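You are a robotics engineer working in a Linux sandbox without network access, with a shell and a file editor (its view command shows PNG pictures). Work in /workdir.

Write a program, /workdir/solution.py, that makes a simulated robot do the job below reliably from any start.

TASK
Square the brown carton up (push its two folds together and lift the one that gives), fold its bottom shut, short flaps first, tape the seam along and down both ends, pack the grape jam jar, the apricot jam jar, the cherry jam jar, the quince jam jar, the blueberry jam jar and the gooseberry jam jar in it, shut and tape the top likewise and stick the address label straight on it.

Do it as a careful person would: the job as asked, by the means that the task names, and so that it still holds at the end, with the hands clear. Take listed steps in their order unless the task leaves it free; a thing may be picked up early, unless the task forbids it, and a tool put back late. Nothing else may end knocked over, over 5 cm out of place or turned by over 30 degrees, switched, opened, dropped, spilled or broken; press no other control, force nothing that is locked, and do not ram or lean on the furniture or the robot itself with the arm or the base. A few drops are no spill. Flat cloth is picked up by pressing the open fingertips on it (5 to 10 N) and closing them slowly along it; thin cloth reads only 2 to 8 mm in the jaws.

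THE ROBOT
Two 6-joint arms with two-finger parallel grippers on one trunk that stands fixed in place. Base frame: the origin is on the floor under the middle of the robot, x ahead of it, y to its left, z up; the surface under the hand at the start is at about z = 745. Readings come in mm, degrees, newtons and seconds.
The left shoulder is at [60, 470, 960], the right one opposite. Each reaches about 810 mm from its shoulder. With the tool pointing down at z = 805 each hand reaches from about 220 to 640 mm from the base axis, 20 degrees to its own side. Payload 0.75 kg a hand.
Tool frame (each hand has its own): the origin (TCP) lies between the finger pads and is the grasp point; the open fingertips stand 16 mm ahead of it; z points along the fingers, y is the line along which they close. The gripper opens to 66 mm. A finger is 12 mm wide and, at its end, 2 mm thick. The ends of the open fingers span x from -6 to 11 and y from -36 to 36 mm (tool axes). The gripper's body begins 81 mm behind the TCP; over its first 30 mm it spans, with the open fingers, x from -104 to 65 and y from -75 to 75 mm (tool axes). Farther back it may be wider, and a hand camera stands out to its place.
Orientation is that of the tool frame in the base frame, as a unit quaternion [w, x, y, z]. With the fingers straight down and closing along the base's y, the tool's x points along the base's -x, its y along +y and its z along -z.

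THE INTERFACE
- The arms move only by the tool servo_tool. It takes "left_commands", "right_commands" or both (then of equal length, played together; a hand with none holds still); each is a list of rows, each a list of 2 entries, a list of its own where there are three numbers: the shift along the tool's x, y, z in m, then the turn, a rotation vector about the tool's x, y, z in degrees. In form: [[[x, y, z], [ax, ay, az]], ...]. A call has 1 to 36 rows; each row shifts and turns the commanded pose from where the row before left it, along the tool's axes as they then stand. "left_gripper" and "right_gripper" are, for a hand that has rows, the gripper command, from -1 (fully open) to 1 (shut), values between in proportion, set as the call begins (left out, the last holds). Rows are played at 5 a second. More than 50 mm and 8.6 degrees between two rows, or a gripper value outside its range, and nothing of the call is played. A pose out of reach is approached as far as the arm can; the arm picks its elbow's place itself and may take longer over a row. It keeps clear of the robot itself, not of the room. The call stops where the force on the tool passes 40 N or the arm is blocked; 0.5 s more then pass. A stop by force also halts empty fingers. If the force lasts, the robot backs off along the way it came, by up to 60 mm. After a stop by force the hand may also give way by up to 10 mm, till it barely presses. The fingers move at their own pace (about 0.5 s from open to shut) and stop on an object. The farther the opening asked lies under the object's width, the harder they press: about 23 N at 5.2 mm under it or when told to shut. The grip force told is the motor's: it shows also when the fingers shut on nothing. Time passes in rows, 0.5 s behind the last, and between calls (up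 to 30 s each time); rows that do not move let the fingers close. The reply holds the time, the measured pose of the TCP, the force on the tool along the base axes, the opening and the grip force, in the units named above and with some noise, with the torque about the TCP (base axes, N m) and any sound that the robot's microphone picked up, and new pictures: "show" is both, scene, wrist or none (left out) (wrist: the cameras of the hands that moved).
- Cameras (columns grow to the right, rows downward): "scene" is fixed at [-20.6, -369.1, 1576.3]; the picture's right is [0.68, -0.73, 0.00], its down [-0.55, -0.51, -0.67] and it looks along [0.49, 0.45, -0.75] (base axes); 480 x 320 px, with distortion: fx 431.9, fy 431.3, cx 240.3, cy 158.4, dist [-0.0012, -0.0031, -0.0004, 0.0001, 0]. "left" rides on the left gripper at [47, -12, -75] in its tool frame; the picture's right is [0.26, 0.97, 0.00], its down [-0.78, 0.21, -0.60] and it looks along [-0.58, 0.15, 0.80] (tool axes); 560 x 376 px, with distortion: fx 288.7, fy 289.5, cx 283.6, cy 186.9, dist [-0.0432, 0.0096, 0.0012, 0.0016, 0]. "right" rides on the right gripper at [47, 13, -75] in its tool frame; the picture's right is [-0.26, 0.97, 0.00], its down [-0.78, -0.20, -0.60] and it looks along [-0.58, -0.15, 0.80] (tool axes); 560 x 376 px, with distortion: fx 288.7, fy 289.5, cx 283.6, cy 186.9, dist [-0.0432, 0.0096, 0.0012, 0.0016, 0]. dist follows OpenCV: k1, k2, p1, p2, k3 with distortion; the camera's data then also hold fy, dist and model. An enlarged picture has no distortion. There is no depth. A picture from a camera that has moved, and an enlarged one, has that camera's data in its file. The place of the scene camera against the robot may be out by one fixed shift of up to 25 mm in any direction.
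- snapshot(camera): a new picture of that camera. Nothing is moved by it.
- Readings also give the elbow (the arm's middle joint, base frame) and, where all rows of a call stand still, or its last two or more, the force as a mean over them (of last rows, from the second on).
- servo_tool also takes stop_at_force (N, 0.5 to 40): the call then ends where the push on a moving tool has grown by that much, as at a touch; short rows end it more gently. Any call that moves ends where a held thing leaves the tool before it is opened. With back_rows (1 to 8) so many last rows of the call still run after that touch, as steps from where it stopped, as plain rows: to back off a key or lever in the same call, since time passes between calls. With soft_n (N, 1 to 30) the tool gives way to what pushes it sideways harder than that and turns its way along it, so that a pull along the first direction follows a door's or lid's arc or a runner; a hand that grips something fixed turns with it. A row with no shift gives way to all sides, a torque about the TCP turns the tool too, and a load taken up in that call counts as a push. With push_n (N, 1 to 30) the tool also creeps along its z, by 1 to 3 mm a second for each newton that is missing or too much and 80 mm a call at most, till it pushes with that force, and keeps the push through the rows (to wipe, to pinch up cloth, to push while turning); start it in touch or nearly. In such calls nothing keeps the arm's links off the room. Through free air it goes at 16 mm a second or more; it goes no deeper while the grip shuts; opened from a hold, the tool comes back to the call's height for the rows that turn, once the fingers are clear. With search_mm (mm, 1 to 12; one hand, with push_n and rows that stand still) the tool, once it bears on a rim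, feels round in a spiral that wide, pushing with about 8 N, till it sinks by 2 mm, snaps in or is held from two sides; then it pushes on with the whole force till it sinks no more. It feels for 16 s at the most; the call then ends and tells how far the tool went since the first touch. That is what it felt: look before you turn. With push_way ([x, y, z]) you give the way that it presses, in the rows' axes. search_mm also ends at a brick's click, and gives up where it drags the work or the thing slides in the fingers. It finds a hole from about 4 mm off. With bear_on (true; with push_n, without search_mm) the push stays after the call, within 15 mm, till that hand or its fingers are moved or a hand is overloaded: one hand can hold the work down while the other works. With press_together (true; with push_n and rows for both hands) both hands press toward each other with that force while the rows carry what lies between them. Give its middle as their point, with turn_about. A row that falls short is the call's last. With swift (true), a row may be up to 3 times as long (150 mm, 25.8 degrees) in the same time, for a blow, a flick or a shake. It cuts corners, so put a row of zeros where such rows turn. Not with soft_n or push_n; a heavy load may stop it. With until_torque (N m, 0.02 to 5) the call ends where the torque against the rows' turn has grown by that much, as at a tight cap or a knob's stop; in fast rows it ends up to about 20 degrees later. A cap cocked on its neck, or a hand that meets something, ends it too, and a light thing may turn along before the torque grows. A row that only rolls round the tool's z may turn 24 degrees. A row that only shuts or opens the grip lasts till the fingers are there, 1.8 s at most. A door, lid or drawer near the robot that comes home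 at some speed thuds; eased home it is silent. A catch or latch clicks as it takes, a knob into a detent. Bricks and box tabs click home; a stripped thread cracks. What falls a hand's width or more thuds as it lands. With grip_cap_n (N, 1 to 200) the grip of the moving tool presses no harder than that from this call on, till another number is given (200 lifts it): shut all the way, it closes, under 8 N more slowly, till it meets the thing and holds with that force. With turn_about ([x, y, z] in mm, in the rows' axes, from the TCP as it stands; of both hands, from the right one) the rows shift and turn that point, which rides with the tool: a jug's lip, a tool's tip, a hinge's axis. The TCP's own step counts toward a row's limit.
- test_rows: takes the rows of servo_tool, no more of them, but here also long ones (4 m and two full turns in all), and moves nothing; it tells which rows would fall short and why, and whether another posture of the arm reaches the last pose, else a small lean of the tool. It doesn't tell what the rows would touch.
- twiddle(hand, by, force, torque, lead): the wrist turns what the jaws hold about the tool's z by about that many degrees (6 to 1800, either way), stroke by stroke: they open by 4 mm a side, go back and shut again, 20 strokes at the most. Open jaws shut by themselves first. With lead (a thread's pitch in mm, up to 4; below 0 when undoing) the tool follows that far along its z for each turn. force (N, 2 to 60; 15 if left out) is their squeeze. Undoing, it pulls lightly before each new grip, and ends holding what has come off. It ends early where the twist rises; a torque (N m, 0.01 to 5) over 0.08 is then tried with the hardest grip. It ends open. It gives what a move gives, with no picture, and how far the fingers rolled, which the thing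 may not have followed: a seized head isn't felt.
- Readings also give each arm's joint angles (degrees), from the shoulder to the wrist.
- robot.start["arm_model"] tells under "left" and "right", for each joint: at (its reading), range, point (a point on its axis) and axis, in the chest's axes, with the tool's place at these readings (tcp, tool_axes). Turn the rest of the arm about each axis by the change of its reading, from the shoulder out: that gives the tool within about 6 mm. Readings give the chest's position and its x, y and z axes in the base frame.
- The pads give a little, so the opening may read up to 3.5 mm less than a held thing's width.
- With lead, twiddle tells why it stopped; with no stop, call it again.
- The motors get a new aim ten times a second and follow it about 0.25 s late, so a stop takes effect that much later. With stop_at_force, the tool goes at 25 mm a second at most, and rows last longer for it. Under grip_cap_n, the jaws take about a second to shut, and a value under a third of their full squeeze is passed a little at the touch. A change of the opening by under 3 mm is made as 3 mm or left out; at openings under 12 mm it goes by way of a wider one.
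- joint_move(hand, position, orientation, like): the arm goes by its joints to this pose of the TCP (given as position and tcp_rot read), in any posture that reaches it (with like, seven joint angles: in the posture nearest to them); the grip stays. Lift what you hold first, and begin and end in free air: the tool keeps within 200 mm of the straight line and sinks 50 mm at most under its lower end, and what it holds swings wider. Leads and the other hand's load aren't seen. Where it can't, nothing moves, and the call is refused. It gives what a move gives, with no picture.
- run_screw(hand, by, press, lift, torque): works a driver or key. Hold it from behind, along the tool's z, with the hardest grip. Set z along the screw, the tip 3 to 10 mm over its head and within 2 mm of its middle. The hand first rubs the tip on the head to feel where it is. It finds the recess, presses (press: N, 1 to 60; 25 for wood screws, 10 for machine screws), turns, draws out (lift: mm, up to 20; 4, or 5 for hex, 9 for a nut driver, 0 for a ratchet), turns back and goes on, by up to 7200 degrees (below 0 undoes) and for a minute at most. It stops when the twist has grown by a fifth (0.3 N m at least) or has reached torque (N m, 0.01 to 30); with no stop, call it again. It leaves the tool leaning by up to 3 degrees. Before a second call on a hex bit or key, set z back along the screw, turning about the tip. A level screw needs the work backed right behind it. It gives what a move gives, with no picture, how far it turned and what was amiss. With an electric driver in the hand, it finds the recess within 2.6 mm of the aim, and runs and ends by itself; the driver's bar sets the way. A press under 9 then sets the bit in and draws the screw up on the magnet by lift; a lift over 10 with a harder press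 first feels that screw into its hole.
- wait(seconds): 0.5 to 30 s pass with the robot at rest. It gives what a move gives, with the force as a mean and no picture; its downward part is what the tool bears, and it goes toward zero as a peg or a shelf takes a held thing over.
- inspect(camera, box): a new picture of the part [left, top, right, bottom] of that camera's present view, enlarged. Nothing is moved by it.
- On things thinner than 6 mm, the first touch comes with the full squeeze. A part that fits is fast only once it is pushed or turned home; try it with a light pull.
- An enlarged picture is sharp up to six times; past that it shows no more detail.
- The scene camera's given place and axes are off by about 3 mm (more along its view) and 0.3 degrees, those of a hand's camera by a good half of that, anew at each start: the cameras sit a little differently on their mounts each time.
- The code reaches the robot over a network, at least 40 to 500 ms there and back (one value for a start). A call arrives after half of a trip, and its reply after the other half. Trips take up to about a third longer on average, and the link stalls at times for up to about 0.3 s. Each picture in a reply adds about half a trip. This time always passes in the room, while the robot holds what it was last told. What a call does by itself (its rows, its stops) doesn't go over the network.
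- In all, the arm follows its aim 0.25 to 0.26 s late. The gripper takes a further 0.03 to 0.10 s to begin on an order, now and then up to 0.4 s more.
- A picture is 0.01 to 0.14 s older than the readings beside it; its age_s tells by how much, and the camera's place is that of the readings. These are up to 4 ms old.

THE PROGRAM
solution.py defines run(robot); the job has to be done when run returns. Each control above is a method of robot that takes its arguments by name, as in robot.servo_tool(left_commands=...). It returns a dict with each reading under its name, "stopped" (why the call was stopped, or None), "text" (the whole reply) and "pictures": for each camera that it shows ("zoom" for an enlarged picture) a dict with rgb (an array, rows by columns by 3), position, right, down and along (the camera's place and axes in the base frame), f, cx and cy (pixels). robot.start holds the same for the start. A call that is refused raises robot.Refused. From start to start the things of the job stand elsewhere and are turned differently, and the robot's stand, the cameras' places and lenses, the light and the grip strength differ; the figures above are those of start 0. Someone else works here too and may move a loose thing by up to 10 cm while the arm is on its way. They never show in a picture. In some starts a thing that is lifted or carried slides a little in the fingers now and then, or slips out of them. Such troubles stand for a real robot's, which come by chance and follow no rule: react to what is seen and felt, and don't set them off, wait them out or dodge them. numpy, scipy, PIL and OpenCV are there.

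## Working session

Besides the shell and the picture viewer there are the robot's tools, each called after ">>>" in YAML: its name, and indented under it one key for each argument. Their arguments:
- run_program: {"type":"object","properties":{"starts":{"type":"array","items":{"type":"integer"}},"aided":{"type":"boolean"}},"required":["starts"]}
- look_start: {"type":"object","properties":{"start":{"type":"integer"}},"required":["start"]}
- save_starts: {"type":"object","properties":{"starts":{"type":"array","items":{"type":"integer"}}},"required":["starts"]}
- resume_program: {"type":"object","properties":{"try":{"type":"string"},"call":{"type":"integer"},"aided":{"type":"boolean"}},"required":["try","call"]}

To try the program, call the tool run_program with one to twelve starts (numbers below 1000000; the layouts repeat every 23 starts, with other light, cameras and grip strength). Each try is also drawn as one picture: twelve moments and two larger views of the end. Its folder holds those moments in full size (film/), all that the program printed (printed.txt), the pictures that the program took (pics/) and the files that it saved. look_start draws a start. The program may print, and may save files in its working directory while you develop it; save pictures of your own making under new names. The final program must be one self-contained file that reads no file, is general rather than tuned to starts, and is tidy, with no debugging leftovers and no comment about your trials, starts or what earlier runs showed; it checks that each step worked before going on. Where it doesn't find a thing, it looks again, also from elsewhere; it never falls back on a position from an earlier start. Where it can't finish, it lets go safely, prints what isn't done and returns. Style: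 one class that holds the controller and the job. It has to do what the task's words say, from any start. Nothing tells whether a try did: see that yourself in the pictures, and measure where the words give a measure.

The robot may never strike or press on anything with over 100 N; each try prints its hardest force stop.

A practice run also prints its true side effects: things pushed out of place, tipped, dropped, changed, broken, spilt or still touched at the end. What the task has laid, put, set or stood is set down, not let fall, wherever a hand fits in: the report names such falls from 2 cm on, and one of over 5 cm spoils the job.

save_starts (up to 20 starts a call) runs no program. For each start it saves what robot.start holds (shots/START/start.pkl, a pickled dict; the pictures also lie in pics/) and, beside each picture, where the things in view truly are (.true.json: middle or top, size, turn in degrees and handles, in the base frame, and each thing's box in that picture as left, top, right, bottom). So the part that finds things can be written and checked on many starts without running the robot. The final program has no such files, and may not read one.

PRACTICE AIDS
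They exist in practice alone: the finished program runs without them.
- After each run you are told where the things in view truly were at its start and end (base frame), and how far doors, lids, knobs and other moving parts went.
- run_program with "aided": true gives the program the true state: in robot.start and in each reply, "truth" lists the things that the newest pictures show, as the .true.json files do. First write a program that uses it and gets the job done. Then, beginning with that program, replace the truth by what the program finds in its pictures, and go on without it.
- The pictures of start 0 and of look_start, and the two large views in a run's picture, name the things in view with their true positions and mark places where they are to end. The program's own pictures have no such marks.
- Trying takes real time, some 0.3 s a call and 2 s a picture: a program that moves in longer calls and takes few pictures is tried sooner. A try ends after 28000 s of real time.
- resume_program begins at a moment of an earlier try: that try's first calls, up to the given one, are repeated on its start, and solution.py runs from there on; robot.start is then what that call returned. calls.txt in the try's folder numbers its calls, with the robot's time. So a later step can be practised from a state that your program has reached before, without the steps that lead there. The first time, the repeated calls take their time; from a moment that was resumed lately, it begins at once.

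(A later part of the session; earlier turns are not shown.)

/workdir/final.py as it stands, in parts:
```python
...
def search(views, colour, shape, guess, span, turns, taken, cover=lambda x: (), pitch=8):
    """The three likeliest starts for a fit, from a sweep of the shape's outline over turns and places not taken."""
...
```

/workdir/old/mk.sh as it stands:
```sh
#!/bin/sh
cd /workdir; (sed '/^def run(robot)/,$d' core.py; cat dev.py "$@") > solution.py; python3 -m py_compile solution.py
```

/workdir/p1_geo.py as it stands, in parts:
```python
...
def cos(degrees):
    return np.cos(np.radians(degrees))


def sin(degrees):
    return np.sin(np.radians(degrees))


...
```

```bash
cd /workdir && cat > /tmp/w.py <<'E'
import re,glob,sys,numpy as np
for f in sorted(glob.glob('runs/136_start*/log.txt')+glob.glob('runs/129_start*/log.txt')):
    L=open(f).read().split('\n')
    for i,l in enumerate(L):
        if l.startswith('MARK shut1'):
            box=[x for x in L[:i] if x.startswith('  BOX')][-1].split(); yaw=float(box[3][1:]); u=np.array([np.cos(np.radians(yaw)),np.sin(np.radians(yaw)),0])
            hold=[x for x in L[:i] if '|l' in x and 'shut_flaps' in x][-1]
            seg=L[i:i+70]; sw=[x for x in seg if x.startswith('SWERVE')][-1]; R=[x for x in seg if re.search(r'run_tape|bear',x) and '|r' in x]
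            def num(x,k): return np.array([float(a) for a in re.search(k+r'\[([^\]]*)\]',x)[1].split()])
            if len(R)<4: continue
            p0=num(R[1],r'\|r ')-num(R[1],' e'); k=2
            while 'bear' in R[k]: k+=1
            far=(num(R[k-1],r'\|r ')-p0)@u
            while k<len(R) and 'bear' not in R[k]: k+=1
            if k>=len(R): continue
            p1=num(R[k-1],r'\|r ')-num(R[k-1],' e')
            while k<len(R) and 'bear' in R[k]: k+=1
            print(f[5:17],box[1:6],sw[7:],'hold e',num(hold,' e'),'F',num(hold,' F'),'far %.0f top %.0f'%(far,(num(R[k-1],r'\|r ')-p1)[2]),[x.split()[1] for x in seg if 'give' in x])
E
python3 /tmp/w.py
```

```text
129_start233 ['337', '7', 'y-35.0', 'r0', 'k92.9'] (-13, -3) 3 hold e [ 2.8  0.9 -1. ] F [ 1. -4. 15.] far -16 top -2 ['2', '2', '2']
129_start234 ['327', '10', 'y-32.0', 'r0', 'k92.6'] (-13, -5) 4 hold e [ 1.5  0.5 -1.6] F [ 0.  2. 16.] far -13 top -6 ['2', '2', '2']
129_start237 ['327', '16', 'y-34.2', 'r0', 'k93.1'] (-13, -2) 1 hold e [ 1.6 -0.2 -1. ] F [ 1. -3. 14.] far -28 top -1 []
129_start237 ['364', '-4', 'y-44.3', 'r0', 'k91.4'] (-15, 6) 1 hold e [-1.1  1.  -1.1] F [-4.  5. 15.] far -9 top -5 ['18', '18', '18']
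129_start239 ['316', '23', 'y-35.0', 'r0', 'k93.8'] (-15, 2) 4 hold e [ 1.9  2.6 -1.4] F [-1.  2. 12.] far -15 top 6 ['0', '0', '0']
129_start241 ['327', '19', 'y-31.5', 'r0', 'k92.8'] (-15, -2) 2 hold e [ 0.8  0.8 -1.7] F [ 1. -2. 14.] far -15 top 2 ['0', '0', '0']
129_start242 ['307', '21', 'y-31.1', 'r0', 'k92.7'] (-13, -3) 0 hold e [ 0.7  1.3 -3.6] F [ 2. -3. 14.] far -17 top -2 ['0', '2', '2']
129_start243 ['332', '9', 'y-33.9', 'r0', 'k91.8'] (-13, -3) 1 hold e [2.2 1.4 0.3] F [ 1.  3. 15.] far -18 top -3 ['0', '2', '2']
129_start244 ['330', '12', 'y-36.8', 'r0', 'k92.7'] (-15, 1) 4 hold e [ 2.3  1.3 -0.7] F [ 1.  2. 15.] far -17 top -1 ['2', '2', '2']
129_start248 ['316', '14', 'y-33.6', 'r0', 'k92.6'] (-13, -2) 1 hold e [ 1.3  0.4 -1. ] F [ 1. -1. 14.] far -20 top -2 ['3', '3', '3']
129_start249 ['334', '16', 'y-33.5', 'r0', 'k92.8'] (-13, -3) 0 hold e [1.9 0.  0.5] F [ 1. -3. 15.] far -12 top -1 ['0', '0', '0']
129_start251 ['318', '10', 'y-31.2', 'r0', 'k92.6'] (-13, -4) 1 hold e [ 1.1 -0.3 -0.2] F [ 1.  1. 14.] far -20 top 1 ['0', '0', '2']
136_start253 ['319', '3', 'y-33.9', 'r0', 'k92.5'] (-13, -3) 4 hold e [ 0.6  1.4 -0.9] F [-1.  5. 14.] far -15 top -0 ['0', '0', '0']
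136_start254 ['321', '11', 'y-33.0', 'r0', 'k92.7'] (-13, -2) 1 hold e [ 2.8  1.6 -0.6] F [ 1.  2. 15.] far -14 top 3 ['0', '0', '0']
136_start255 ['329', '8', 'y-35.7', 'r0', 'k93.3'] (-13, -1) 2 hold e [ 1.5  0.9 -1.2] F [ 0.  1. 14.] far -13 top -4 ['11', '17', '17']
136_start258 ['335', '-22', 'y-36.7', 'r0', 'k93.2'] (-13, -3) 2 hold e [ 2.2 -0.5  0. ] F [ 1.  0. 15.] far -14 top 2 ['2', '2', '2']
136_start259 ['330', '15', 'y-35.2', 'r0', 'k92.3'] (-15, 0) 5 hold e [ 1.7  1.6 -2.1] F [ 1. -1. 13.] far -14 top 1 ['0', '0', '2']
136_start261 ['313', '14', 'y-33.3', 'r0', 'k93.5'] (-13, -2) 1 hold e [ 2.2 -0.6  0.2] F [ 1. -3. 15.] far -13 top 3 ['2', '2', '2']
136_start263 ['319', '23', 'y-34.2', 'r0', 'k93.0'] (-15, 0) 8 hold e [ 1.4  0.  -1.7] F [ 1. -2. 14.] far -14 top -3 ['2', '2', '2']
136_start268 ['331', '7', 'y-33.3', 'r0', 'k92.7'] (-13, -3) 1 hold e [ 1.2 -0.4  0. ] F [ 2. -5. 16.] far -15 top -3 ['6']
136_start269 ['321', '13', 'y-28.1', 'r0', 'k93.0'] (-15, -5) 2 hold e [ 1.2  0.  -0.3] F [ 1.  1. 14.] far -19 top -23 ['18', '18', '18']
136_start270 ['318', '10', 'y-34.2', 'r0', 'k93.3'] (-13, -2) 3 hold e [ 2.4  1.6 -1.6] F [ 1.  2. 13.] far -11 top -2 ['0', '0', '0']
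136_start273 ['326', '16', 'y-33.4', 'r0', 'k93.1'] (-13, -2) 1 hold e [ 1.8  1.  -1.2] F [ 0.  2. 13.] far -22 top -2 []
136_start273 ['347', '2', 'y-32.5', 'r0', 'k93.4'] (-13, -6) 3 hold e [ 1.   1.1 -1. ] F [ 0.  1. 13.] far -22 top -4 ['3', '6', '8']
136_start275 ['331', '13', 'y-35.0', 'r0', 'k93.0'] (-13, -2) 2 hold e [ 1.1  0.4 -0.4] F [ 0. -2. 14.] far -16 top -1 ['0', '0', '0']
```

```bash
cd /workdir && ls && wc -l p*.py && cat mk.sh && cat ed.py
```

```text
__pycache__
bak
cal.pkl
cal10.py
cal11.py
cal12.py
cal8.py
cal9.py
chk.py
chk2.py
core.py
des.py
dev.py
dev2.py
dry.py
drysum.sh
e1.py
e10.py
e2.py
e3.py
e4.py
e5.py
e6.py
e7.py
e8.py
e9.py
ed.py
ends.py
fin.py
final.py
gun.py
lay.py
lg.sh
m1.py
m2.py
m3.py
m4.py
mk.sh
mksurv.py
mktruth.py
mont.py
old
p1_geo.py
p2_img.py
p2b_fit.py
p3_ctl.py
p4_vis.py
p5_job.py
pics
pr_a.py
pr_j.py
probe.py
runs
savecal.py
shots
show.sh
sk.py
sm.sh
solution.py
st.py
start0
surv
t1.py
t10.py
t11.py
t12.py
t13.py
t14.py
t15.py
t16.py
t17.py
t18.py
t19.py
t2.py
t20.py
t21.py
t22.py
t23.py
t24.py
t25.py
t26.py
t3.py
t30.py
t31.py
t32.py
t33.py
t4.py
t40.py
t41.py
t42.py
t43.py
t44.py
t45.py
t46.py
t47.py
t48.py
t49.py
t5.py
t50.py
t51.py
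t52.py
t53.py
t54.py
t55.py
t56.py
t57.py
t58.py
t59.py
t6.py
t60.py
t61.py
t62.py
t63.py
t64.py
t65.py
t66.py
t67.py
t68.py
t69.py
t7.py
t70.py
t71.py
t72.py
t73.py
t74.py
t8.py
t9.py
tp.sh
truth
v
vt.py
   587 p1_geo.py
    91 p2_img.py
   307 p2b_fit.py
   303 p3_ctl.py
   200 p4_vis.py
  1047 p5_job.py
    18 pr_a.py
    18 pr_j.py
    18 probe.py
  2589 total
#!/bin/sh
# mk.sh ["RESUME=(..)"] : dev build
cd /workdir; (cat p1_geo.py p2_img.py p2b_fit.py p3_ctl.py p4_vis.py p5_job.py dev2.py; for a in "$@"; do echo "$a"; done) > solution.py; python3 -m py_compile solution.py
def sub(path, *pairs):
    s=open(path).read()
    for a,b in pairs:
        assert s.count(a)==1,(path,a,s.count(a))
        s=s.replace(a,b)
    open(path,'w').write(s)
def cut(path,a,b,new):
    s=open(path).read(); i=s.index(a); j=s.index(b,i) if b else len(s)
    open(path,'w').write(s[:i]+new+s[j:])
```

```bash
cd /workdir && cat p5_job.py | head -520
```

```text
    # ------------------------------------------------------------------ setting the carton up

    def site(self, points, x, y, enough=40):
        """How good the best place near this one is, where the points that belong to it keep clear of everything, and it."""
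        places = [(x + dx, y + dy) for dx in range(-10, 21, 5) for dy in range(-120, 36, 5)]
        return max((min(gaps(points(place), self.fixed()).min(), enough) - 0.2 * np.linalg.norm(place - vec(x, y)), place)
                   for place in places)

    def at_work(self, state):
        """The carton upright where both hands have room to work on it, and the right arm can run the gun along it."""
        def placed(place):
            return changed(state, place, WORK_YAW + place[1] / 10, 0)

        def points(place):
            return np.r_[outline(placed(place)), skin([block((-135, -32, 0), (140, 32, 60), *carton_pose(placed(place)))])]

        return placed(self.site(points, 335, 10, 14)[1])

    def opening(self, state):
        """The side from which a hand hooks the flat in this state, its poses and the pinning hand's, and how well they suit."""
        def planned(side):
            hooks, pins = HANDS[::side]
            hook, hook_room = self.choose(hooks, partial(hooking, side), product((-35, -15), (45, 55, 65)),
                                          [(state, 0, 10), (state, 0), (state, 40), (state, 90)])
            if min(hook_room, room) < -10:
                return side, None, None, min(hook_room, room) - 20
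            options = product((-80, -95), (47, 41, 36), (0, -10, 10, -20, 20, -30, 30), (1, -1))
            pin, pin_room = self.choose(pins, partial(pinning, side, state), options,
                                        [(134, 30), (131, 0), (104, 0)], self.fixed() + [rising], 0, 7)
            return side, hook, pin, min(room, hook_room + 4, pin_room)

        room = 2 * gaps(outline(state), self.fixed()).min()
        rising = block((-170, -110, 70), (170, 110, 140), ground(state)[0], rot(EZ, state[2]))
        return max(map(planned, (1, -1)), key=lambda found: found[-1])

    def lay_out(self):
        """Slide the flat to where both hands can work on it, its folds near and far."""
        def score(state):
            value = self.opening(state)[-1]
            return min(value, self.standing_up(opened(state), upright)[1]) if value > -15 else value

        def as_goal(state):
            value = score(state)
            if value > -15:
                for hand in HANDS:
                    value = min(value, 6 + best(ALONGS, partial(self.room_to_squeeze, state, hand, 90), 4)[1])
            return value

        upright = self.standing(opened(self.box)[4])
        places = [changed(self.box, vec(x, y) + 170 * heading(yaw)[:2], yaw)
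                  for x, y, yaw in product((198, 212), range(-95, 96, 10), range(-15, 16, 5))]
        places.sort(key=lambda state: abs(abs(state[1]) - 55) + 3 * abs(state[2] - 4 * np.sign(state[1]))
                    + abs(state[0] - 368) + 0.3 * abs(state[1] - self.box[1]))
        goal, value = best(places, as_goal, enough=7)
        for slides in range(7):
            self.note("GOAL", goal[:3], round(value))
            room = score(self.box) if abs(wrap(self.box[2])) < 20 else -99
            if room > min(3, value - 3) - 1.5 * slides:
                return
            if not self.slide(goal):
                if room > -8:
                    return
                places = [state for state in places if abs(state - goal).max() > 12]
                goal, value = best(places, as_goal, enough=7)
        raise RuntimeError("the flat carton won't slide into place")

    def room_to_squeeze(self, state, hand, facing, along):
        return best((-1, 1), lambda roll: self.suits(hand, [squeezing(hand, facing, along, roll, state, 6)])[0])[1]

    def way_to_slide(self, goal):
        """Search for a way to slide the flat to the goal; gives the first grip on it and the states that it passes."""
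        start, cell = self.box, vec(14, 14, 8)
        target = np.round(np.r_[goal[:2] - start[:2], wrap(goal[2] - start[2])] / cell)
        grips = [(facing, left, right) for facing in (0, 90, 180, 270) for left in ALONGS
                 for right in (left, left - 34, left + 34) if max(abs(left), abs(right)) < (136 if facing % 180 else 75)]

        def state(node):
            return goal if all(node == target) else start + np.r_[cell * node, np.zeros(10)]

        @cache
        def free(node):
            return gaps(outline(state(node)), self.fixed()).min()

        @cache
        def fits(node, hand, facing, along):
            return self.room_to_squeeze(state(node), hand, facing, along)

        def room(node, grip):
            if free(node) < min(3, free((0, 0, 0)), free(tuple(target))) or sin(state(node)[2] + grip[0]) < 0.1:
                return -99
            return min(max(free(node), 0), *[fits(node, hand, grip[0], along) for hand, along in zip(HANDS, grip[1:])])

        queue, seen = [(0, 0, (((0, 0, 0), grip),)) for grip in grips], set()
        while queue and len(seen) < 30000:
            _, cost, way = heappop(queue)
            node, grip = way[-1]
            if way[-1] in seen or seen.add(way[-1]) or room(node, grip) < -4:
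                continue
            if all(node == target):
                leg = [state(node) for node, _ in takewhile(lambda part: part[1] == way[0][1], way)]
                self.note("WAY", len(seen), round(cost), [(state(n)[:3].round().tolist(), g) for (n, g), (_, h) in zip(way, way[1:] + ((0, 0),)) if g != h])
                return way[0][1], leg[1:] or leg
            cost += max(0, 8 - room(node, grip)) / 3 + abs(grip[1] - grip[2]) / 200
            moves = [(tuple(a + b for a, b in zip(node, by)), grip, np.linalg.norm(by))
                     for by in product((-1, 0, 1), repeat=3)]
            for near, other, length in moves + [(node, other, 6) for other in grips if node != (0, 0, 0)]:
                heappush(queue, (cost + length + 3 * np.linalg.norm(near - target), cost + length, (*way, (near, other))))
        return None, []

    def slide(self, goal):
        """Squeeze the flat between both hands, and slide it as far toward the goal as one grip allows, if any does."""
        start, (grip, path) = self.box, self.way_to_slide(goal)
        for count in range(len(path), 0, -1):
            path = path[:count]
            found = [self.choose(hand, partial(squeezing, hand, grip[0], along), [(-1,), (1,)],
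                                 [(state, 6) for state in (start, *path)]) for hand, along in zip(HANDS, grip[1:])]
            if min(value for _, value in found) > -6:
                break
        else:
            return False
        hands = {hand: maker for hand, (maker, _) in zip(HANDS, found)}
        self.go_both(hands, [(start, 10, 40), (path[-1],)])
        self.confirm()
        self.move_both(hands, (start, 9, 12), (start, 9), grip=66, step=8)
        self.move_both(hands, (start, -2), step=2, pushes=inward(start[2] + grip[0] + 180, 7))
        self.move_both(hands, *[(state, -2) for state in path], step=8, pushes=inward(path[-1][2] + grip[0] + 180, 7))
        self.move_both(hands, (path[-1], 8), step=3, pushes=inward(0, 0))
        self.move_both(hands, (path[-1], 15, 50))
        self.find_carton(path[-1], start)
        return True

    def open_up(self):
        """Pin the flat's lower side down, push the far fold against the pin and lift it."""
        self.lay_out()
        flat, (_, u, v) = self.box, ground(self.box)
        side, hooking_at, pin = self.opening(flat)[:3]
        (hooks, pins), pull, hook = HANDS[::side], unit(u + 0.28 * side * v), partial(hooking_at, flat)
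        self.note("PIN", side, pin.args[2:])
        self.go(pins, pin(134, 30), pin(104, 0))
        self.go(hooks, moved(hook(0, 10), 40 * EZ), hook(90))
        self.confirm()
        self.move(pins, pin(131, 8), grip=0)
        self.move(pins, pin(131, -7), step=2)
        level = self.lag(pins)[2] - 7
        self.note("table", round(level, 1))
        self.move(pins, pin(133, level + 5.5), pin(124, level + 5.5), step=2)
        self.settle(pins, 1)
        self.move(pins, pin(114, level + 5.5), pin(111, level + 3), pin(108, level - 1), step=2)
        self.note("landed", round(self.lag(pins)[2] - 1, 1))
        self.move(pins, pin(108, level + 2), push=-10 * EZ)
        hook = partial(hooking_at, self.confirm(hooks))
        self.move(hooks, moved(hook(0, 10), 12 * EZ), hook(0, 10), step=4, grip=66)
        self.move(hooks, hook(0), step=3, push=-4 * pull)
        self.move(hooks, hook(6), hook(12), step=4)
        self.note_state()
        self.move(pins, pin(104, level + 2), step=3, push=4 * side * v - 10 * EZ)
        self.play({hand: [self.aim(hand)] * 3 for hand in HANDS}, pushes={pins: 5 * pull - 25 * EZ, hooks: -10 * pull})
        self.move(hooks, hook(18, 0, 136), hook(25, 0, 136), step=4)
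        self.note_state()
        self.move(hooks, *[hook(angle, 3, 130) for angle in range(30, 91, 5)], step=12)
        self.note_state()
        self.move(hooks, *[hook(angle, 3, 130) for angle in range(85, 34, -5)], hook(35, 25), step=15, push=0 * EZ)
        self.move(pins, pin(104, level + 10), pin(134, 30), push=0 * EZ)
        self.find_carton(opened(flat), flat)
        if self.box[4] < 25:
            raise RuntimeError("the carton stays flat")

    def standing(self, skew):
        """The tube upright with its folds left and right, where it has room to swing as it lands and to be squeezed."""
        def sited(line):
            tube, *squeezed = [carton(0, 0, line - diagonal(angle)[1], 0, angle) for angle in (skew, 90, 135)]
            points = outline(*squeezed, *[changed(tube, swing * ground(tube)[2][:2]) for swing in (-35, 0, 35)])
            value, place = self.site(lambda place: points + vec(*place, 0), 345, 40, 30)
            return value - 0.3 * abs(line - 90), changed(tube, place)

        return max(map(sited, (90, 80, 100, 72)), key=lambda found: found[0])[1]

    def standing_up(self, lying, upright, any_way=False):
        """A hand, its poses that stand the lying tube up and the state that they end in, and how well they suit."""
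        def way(hand, about, *option):
            end = changed(upright, yaw=lying[2] + wrap(upright[2] + about - lying[2]))
            return hand, carrying(lying, end, 90, 2, *option), end

        options = product(["right"], [0], (-65, -80), (0, -15, 15), (25, 35), (1, -1))
        if any_way:
            options = product(HANDS[::-1], (0, 180), (-65, -80, -45), (0, -15, 15, -30, 30, 45), (25, 35, 48), (1, -1))
        option, value = best(options, lambda option: self.suits(*way(*option)[:2])[0])
        return way(*option), value

    def pinch(self, hand):
        if not 0.8 < self.grip(hand, 0) < 9:
            raise RuntimeError("the jaws missed the flap")

    def carry(self, hand, poses, end):
        """Take the carton by a flap and set it down in another state."""
        self.go(hand, *poses)
        self.confirm()
        self.move(hand, poses[1], step=15, grip=66)
        self.pinch(hand)
        self.way_back[hand] = partial(self.retrace, hand, poses[1:-1])
        self.move(hand, *poses[2:-2])
        self.note_state()
        self.release(hand)
        self.move(hand, poses[-2], step=3)
        self.shift(hand, max(0, self.lag(hand)[2] - 5) * EZ)
        self.note_state()
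        self.grip(hand, 30)
        self.note_state()
        self.move(hand, backed(poses[-1], -68), poses[-1], step=12)
        self.note_state()
        self.find_carton(end, self.box)

    def turn_to(self, place, yaw):
        """Lift the upright carton a little by a long flap, and set it down at this place and yaw, or halfway there."""
        start = self.box
        turns = sorted((wrap(yaw - start[2]), wrap(yaw + 180 - start[2])), key=abs)
        options = [(hand, changed(start, place, start[2] + share * turn), 35, flap, along, lean, 0, roll)
                   for share in (1, 0.5) for turn in turns if abs(turn) < 125 for lean in (0, 15, -15)
                   for along in (0, -40, 40) for hand in HANDS for flap in (2, 0) for roll in (1, -1)]
        (hand, *option), value = best(options, lambda o: self.suits(o[0], carrying(start, *o[1:]))[0], 6)
        self.note("TURN", hand, option[0][:3], option[1:], round(value))
        if value < -10:
            raise RuntimeError("no hand has room to turn the carton")
        self.carry(hand, carrying(start, *option), option[0])

    def square_up(self):
        """Squeeze the two folds toward each other, farther each time, until the tube springs back square.

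        Half-open jaws centre the folds; a sharp fold would jam deep in them, so it is pushed with narrow ones.
        """
        def room(hand):
            poses = [cradling(hand, self.box, *key) for key in ((self.box[4], 70), (self.box[4],), (150,))]
            return self.suits(hand, poses)[0]

        farthest = 142
        for _ in range(8):
            tube, skew = self.box, self.box[4]
            if skew > 85:
                return
            if abs(fold_line(tube) - 90) > 25 or min(map(room, HANDS)) < -5:
                upright = self.standing(skew)
                self.turn_to(upright[:2], upright[2])
                continue
            hands = {hand: partial(cradling, hand, tube) for hand in HANDS}
            width, end = (26, farthest) if skew > 57 else (np.interp(skew, (28, 52), (8, 15)), 108)
            self.go_both(hands, [(skew, 70), (skew,), (150,)])
            self.confirm()
            self.move_both(hands, (skew, 10), grip=60, step=15)
            self.move_both(hands, (skew, 7), grip=26)
            self.move_both(hands, (skew, 9, width), step=5)
            self.move_both(hands, (skew, 9, width), grip=width)
            self.move_both(hands, (skew, 0, width), step=4)
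            self.move_both(hands, *[(angle, -4, width) for angle in np.linspace(skew, end, 12)], step=10)
            self.note_state()
            self.call("wait", seconds=6)
            self.move_both(hands, *[(angle, 0, width) for angle in np.linspace(end, skew, 8)], (skew, 30), step=10)
            sprung = 65 if end < farthest else 90
            self.find_carton(changed(tube, yaw=tube[2] + diagonal(skew)[1] - diagonal(sprung)[1], skew=sprung), tube)
            farthest += 5 * (skew > 57)
        raise RuntimeError("the carton won't stay square")

    def shove(self, place, yaw):
        """Slide the upright carton between both hands to this place and yaw, or part of the way.

        The loose tube is caged by two corners; once an end is shut, the carton is clasped by its end walls.
        """
        self.upright()
        start, way = self.box, np.r_[place - self.box[:2], wrap(yaw - self.box[2]), np.zeros(10)]
        maker, turns, options, force = caging, (0, -90, 90), (55, 45, 65), 0
        if is_shut(start) or is_shut(start, lower=True):
            maker, turns, options, force = clasping, (0, -20, 20, -40, 40), (1, -1), 7

        def keys(share):
            states = [start + part * way for part in np.linspace(0, share, 5)]
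            return [(start, 35, 40), (start, 8), *zip(states), (states[-1], 5), (states[-1], 35, 40)]

        def planned(share, turn):
            return {hand: self.choose(hand, partial(maker, hand, turn), zip(options), keys(share)) for hand in HANDS}

        option, value = best(product((1, 0.5, 0.25), turns), lambda o: min(found[1] for found in planned(*o).values()), 3)
        self.note("SHOVE", way[:3], maker.__name__, option, round(value))
        if value < -8:
            raise RuntimeError("the hands have no room round the carton")
        hands, path = {hand: found[0] for hand, found in planned(*option).items()}, keys(option[0])
        self.go_both(hands, path)
        self.confirm()
        for leg, step, push in ((path[1:2], 12, 0), (path[2:3], 2, force), (path[3:-2], 5, force),
                                (path[-2:-1], 1, 0), (path[-1:], 12, 0)):
            self.move_both(hands, *leg, step=step, grip=66, pushes=inward(leg[-1][0][2], push))
            self.note_state()
        self.find_carton(path[-1][0], start)

    def centre(self, loaded=False, slack=1.7):
        """Bring the upright carton to where both hands and the tape gun have room."""
        for _ in range(3):
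            goal, light = self.at_work(self.box), not loaded and max(self.box[5], self.box[7]) < 15
            off = max(np.linalg.norm(self.box[:2] - goal[:2]) / 11, abs(wrap(2 * (self.box[2] - goal[2]))) / 4)
            if off < slack:
                return
            (self.turn_to if light else self.shove)(goal[:2], goal[2])

    def set_up(self):
        """From whatever state the flat carton has got to, make it a square tube that stands on its flaps."""
        if self.box[4] < 25:
            self.open_up()
        if self.box[3] > 45:
            upright = self.standing(self.box[4])
            way, value = self.standing_up(self.box, upright)
            if value < -3:
                way, value = self.standing_up(self.box, upright, any_way=True)
            self.note("STAND", way[0], way[2][:3], round(value))
            if value < -10:
                raise RuntimeError("no hand reaches the lying tube's flap")
            self.carry(*way)
        if self.box[3] > 45:
            raise RuntimeError("the carton doesn't stand")
        self.square_up()
        self.centre(slack=1)

    # ------------------------------------------------------------------ flaps

    def upright(self):
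        """The upright carton's middle, and the ways along it (away from the robot) and across it."""
        if abs(wrap(self.box[2] - WORK_YAW)) > 90:
            self.box = np.r_[self.box[:2], wrap(self.box[2] + 180), self.box[3:5],
                             np.roll(self.box[5:].reshape(2, 4), 2, 1).ravel()]
        return carton_pose(self.box)[0], *ground(self.box)[1:]

    def roll_flap(self, flap, farthest, rest):
        """Take a flap in the jaws, roll it to an angle and let it go at another; unlike a push, that shifts nothing."""
        self.upright()
        first, blocks = self.box[5 + flap], self.fixed() + plates(self.box)[5 - flap % 2:8:2]

        def rolling(along, lean, roll, angle, back=0):
            return backed(pinching(self.box, flap, angle, 25, along, lean, roll), back)

        def score(option):
            poses = [rolling(*option[1:], *key) for key in ((first, 70), (first,), ((first + farthest) / 2,), (farthest,))]
            return self.suits(option[0], poses, blocks, 30)[0]

        option, value = best(product(HANDS[::1 if flap > 1 else -1], (0, 15, -15), (0, 10, -10, 20, -20), (1, -1)), score, 6)
        self.note("ROLL", option, round(value))
        if value < -12:
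            raise RuntimeError("no hand has room at the flap")
        hand, roll = option[0], partial(rolling, *option[1:])
        self.go(hand, roll(first, 70), roll(farthest))
        self.confirm()
        self.move(hand, roll(first), step=15, grip=44)
        self.pinch(hand)
        self.move(hand, *map(roll, np.linspace(first, farthest, 10)), push=-6 * EZ)
        self.note_state()
        self.move(hand, *map(roll, np.linspace(farthest, rest, 4)[1:]), push=0 * EZ)
        self.grip(hand, 30)
        self.move(hand, roll(rest - 2, 75))
        self.find_carton(changed(self.box, upper=np.where(np.arange(4) == flap, rest, self.box[5:9])))

    def crease_short_flaps(self, deepest):
        """Fold each short flap in beyond level while the other hand backs the carton, and let it spring back."""
        for flap in (0, 2, 1, 3):
            self.upright()
            if flap % 2 == 0 and self.box[5 + flap] > 18:
                self.roll_flap(flap, -35, -10)
            if flap % 2 and self.box[5 + flap] < 15:
                self.roll_flap(flap, 48, 24)
                if self.box[5 + flap] < 8:
                    self.roll_flap(2 * np.argmax(self.box[5:9:2]), -24, -8)
                    self.roll_flap(flap, 48, 24)
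        M, u, _ = self.upright()
        first = {"left": self.box[8], "right": self.box[6]}
        options = list(product((20, 30), (0, 10, -10, 20, -20, 30, -30), (1, -1)))
        hands = {hand: self.plan(hand, partial(folding, M, -SIDE[hand] * u, False, 44, 0), options,
                                 [(first[hand], 95, 18), (0, 15), (45, 50), (90, 50), (deepest, 50)]) for hand in HANDS}
        for hand in HANDS:
            self.go(hand, hands[hand](first[hand], 95, 18), hands[hand](90, 50))
        self.confirm(within=13)
        self.play({hand: line(self.aim(hand), [hands[hand](first[hand], 55, out) for out in (18, 4)], 12)
                   for hand in HANDS}, dict.fromkeys(HANDS, 44))
        for hand in HANDS:
            sweep = [hands[hand](angle, 54) for angle in np.linspace(first[hand], deepest, 9)]
            self.move(hand, *sweep, *sweep[:1:-1], step=12)
        self.move_both(hands, (20, 95, 10))
        self.find_carton(changed(self.box, upper=(self.box[5], 55, self.box[7], 55)))
        if min(self.box[6], self.box[8]) < 30:
            raise RuntimeError("a short flap stays up")

    def hold_short_flaps(self):
        """The open right hand holds both short flaps down, one under each finger; returns its pose over them."""
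        M, u, _ = self.upright()
        left = partial(folding, M, u, False, 0, 20, 35, 0, 1)
        right = partial(folding, M, -u, False, 66, 15, 0, -14, -1)
        self.go("left", left(20, 85), left(90, 42))
        self.go("right", right(30, 90), right(92, 66), moved(right(92, 67), 60 * EZ))
        self.confirm()
        self.move("left", left(45, 50), left(70, 44), left(93, 42), step=12, grip=0)
        self.move("right", right(35, 55), right(45, 52), right(70, 52), right(92, 54), step=12, grip=66)
        self.move("right", moved(right(92, 69), -3 * EZ), step=5, push=-6 * EZ - 2 * u)
        goal = self.aim("right")
        for _ in range(3):
            short = (self.measured("right")[0] - goal[0]) @ u
            if short > 2:
                self.shift("right", -0.8 * short * u, step=3)
        self.move("left", left(70, 44), left(45, 50), left(10, 95, 10), step=12)
        self.box = changed(self.box, upper=(self.box[5], 90, self.box[7], 90))
        self.note_state()
        return moved(right(92, 67), 70 * EZ)

    def start_long_flap(self, empty):
        """The left hand folds its long flap over the short ones; gives the poses by which it lets go again.

        The empty carton would slide away from a push, so there the jaws take the flap and roll it.
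        """
        (M, _, v), beside = self.upright(), self.fixed() + self.other_arm("left")
        if empty:
            roll = self.plan("left", lambda along, lean, roll, angle: pinching(self.box, 2, angle, 16, along, lean, roll),
                             product((-70, -55), (55, 45), (1, -1)), [(0,), (25,), (45,)], beside)
            self.go("left", backed(roll(0), 70), roll(65))
            self.move("left", roll(0), step=15, grip=40)
            self.pinch("left")
            self.move("left", *map(roll, range(5, 46, 5)), push=-8 * EZ)
            return [roll(55), roll(65)], [roll(55), roll(45), roll(35)], backed(roll(30), 70)
        push = self.plan("left", partial(creeping, M, -v), product((-60, -75), (50, 35, 65), (-1, 1)),
                         [(0, 95, 25), (0, 58), (48, 52), (65, 52)], beside, 0)
        self.go("left", push(0, 95, 25), push(65, 52))
        self.move("left", push(0, 62, 20), step=12, grip=0)
        self.move("left", *[push(angle, 60) for angle in (0, 8, 15, 22, 30)], push(40, 55), push(48, 52), step=8)
        return [push(65, 52)], [push(45, 55), push(25, 60)], push(10, 95, 10)

    def shut_flaps(self, empty):
        """Shut the upper flaps, short ones first; the left hand ends astride the seam and holds them."""
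        fresh = (self.box[5:9] < (25, 45, 25, 45)).any()
        if fresh:
            self.crease_short_flaps(115 if empty else 106)
            above = self.hold_short_flaps()
            onward, back, away = self.start_long_flap(empty)
            self.note("LONG", self.lag("left"), self.last["left_gripper_width"])
            if np.linalg.norm(self.lag("left")) > 16 or self.last["left_gripper_width"] > 10:
                raise RuntimeError("a short flap is in the long one's way")
            self.move("right", above, step=12, push=0 * EZ)
            self.move("left", *onward, step=8, push=-12 * EZ * empty)
            self.box = changed(self.box, upper=(self.box[5], 90, 65, 90))
            self.note_state()
        M, _, v = self.upright()

        def pushing(middle, side, roll, angle, radius, out=0):
            return folding(M, v, True, 0, np.interp(angle, (60, 90), (middle, -45)), 30, side, roll, angle, radius, out)

        right = self.plan("right", pushing, product((15, 0, -15), (0, 10, -10, 20, -20, 30, -30), (-1, 1)),
                          [(0, 95, 30), (0, 50), (45, 50), (90, 50)], self.fixed() + self.other_arm("right"), 0)
        self.go("right", right(0, 95, 30), right(90, 50))
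        self.move("right", right(0, 60, 20), step=12, grip=0)
        self.move("right", *[right(angle, 61) for angle in (0, 8, 15, 22, 30)], right(45, 55), right(60, 52), step=8)
        self.note_state()
        self.move("right", right(75, 50), right(90, 48), step=8, push=-15 * EZ)
        self.note_state()
        if fresh:
            self.move("left", *back, step=8, push=0 * EZ)
            self.grip("left", 30)
            self.move("left", away)
        self.box = changed(self.box, upper=(85, 90, 32, 90))
        self.note_state()

        def astride(along, side, roll, angle, radius, out=0):
            return creeping(M, -v, along, side, roll, angle, radius, out - 33, 0)

        left = self.plan("left", astride, product((-15, -25), (50, 40, 60), (-1, 1)), [(0, 100, 5), (30, 52), (90, 38)],
                         self.fixed() + self.other_arm("left"))
        self.go("left", left(0, 100, 5), left(90, 38))
        self.grip("left", 66)
        self.move("left", left(10, 55), left(30, 52), left(45, 48), left(60, 44), step=10)
        self.move("left", left(75, 41), left(90, 38), step=6, push=-25 * EZ)
        self.note_state()
        if abs(self.lag("left")[2]) > 8:
            raise RuntimeError("the flaps don't lie flat")
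        self.move("right", right(70, 55), moved(right(60, 55), 60 * EZ - 50 * v), step=12, push=0 * EZ)
        self.find_carton(changed(self.box, upper=SHUT), changed(self.box, upper=(52, 85, 85, 85)), hands=["right"])
        if not is_shut(self.box):
            raise RuntimeError("a flap has sprung open")

    # ------------------------------------------------------------------ tape

    def holding_gun(self, place, axes, spot=np.zeros(3)):
        """The right hand's pose that has this spot of the gun at the place, and the gun's axes so."""
        point, R = seat_of(self.seat)
        return place + axes @ (point - spot), axes @ R

    def resting_gun(self, place, height=0, nose=0):
        """The pose that holds the gun at or above a place; with its nose up, the wrist keeps from going straight."""
        return self.holding_gun(vec(*place[:2], GUN_LEVEL + height), rot(EZ, place[2]) @ rot(EY, -nose))

    def taping(self, along, height, tilt, shift=0):
        """The pose that has the gun's roller so far along the seam from its middle, and so high above it.

        A steep gun leans a little aside, to keep the wrist from going straight.
        """
        (M, u, _), tilt = self.upright(), min(tilt, self.steepest)
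        place = M + along * u + (HINGE[0] + BOARD / 2 + height) * EZ + shift
        axes = rot(u, np.interp(tilt, (-19, -13), (0, -4))) @ gun_axes(rot(EZ, self.swerve) @ u, tilt)
        return self.holding_gun(place, axes, ROLLER)

    def plan_taping(self):
        """Turn the gun a little off the seam's line, or hold it less steep, if the arm can't get round otherwise."""
        def score(option):
            self.steepest, self.swerve = option
            return self.suits("right", [self.taping(*key) for key in TAPE_WAY], [])[0]

        option, value = best(product((-13, -15, -17, -19), sorted(range(-6, 7), key=abs)), score, 0)
        self.note("SWERVE", option, round(value))
        if value < -8:
            raise RuntimeError("the carton stands out of the tape gun's reach")
        self.steepest, self.swerve = option

    def take_gun(self):
        """Take the tape gun by its handle, and hold it ready beyond the carton's far end."""
        yaw = self.places["tape gun"][2]
        self.find("right", "tape gun", yaw, 80 * heading(yaw) - 30 * EZ, rises=(75, 66), distances=(320, 350))
        self.seat, place = GRASP, self.places["tape gun"]
        pose = self.resting_gun(place)
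        self.go("right", ahead(backed(pose, 70)), pose)
        self.move("right", ahead(backed(pose, 35)), grip=56)
```

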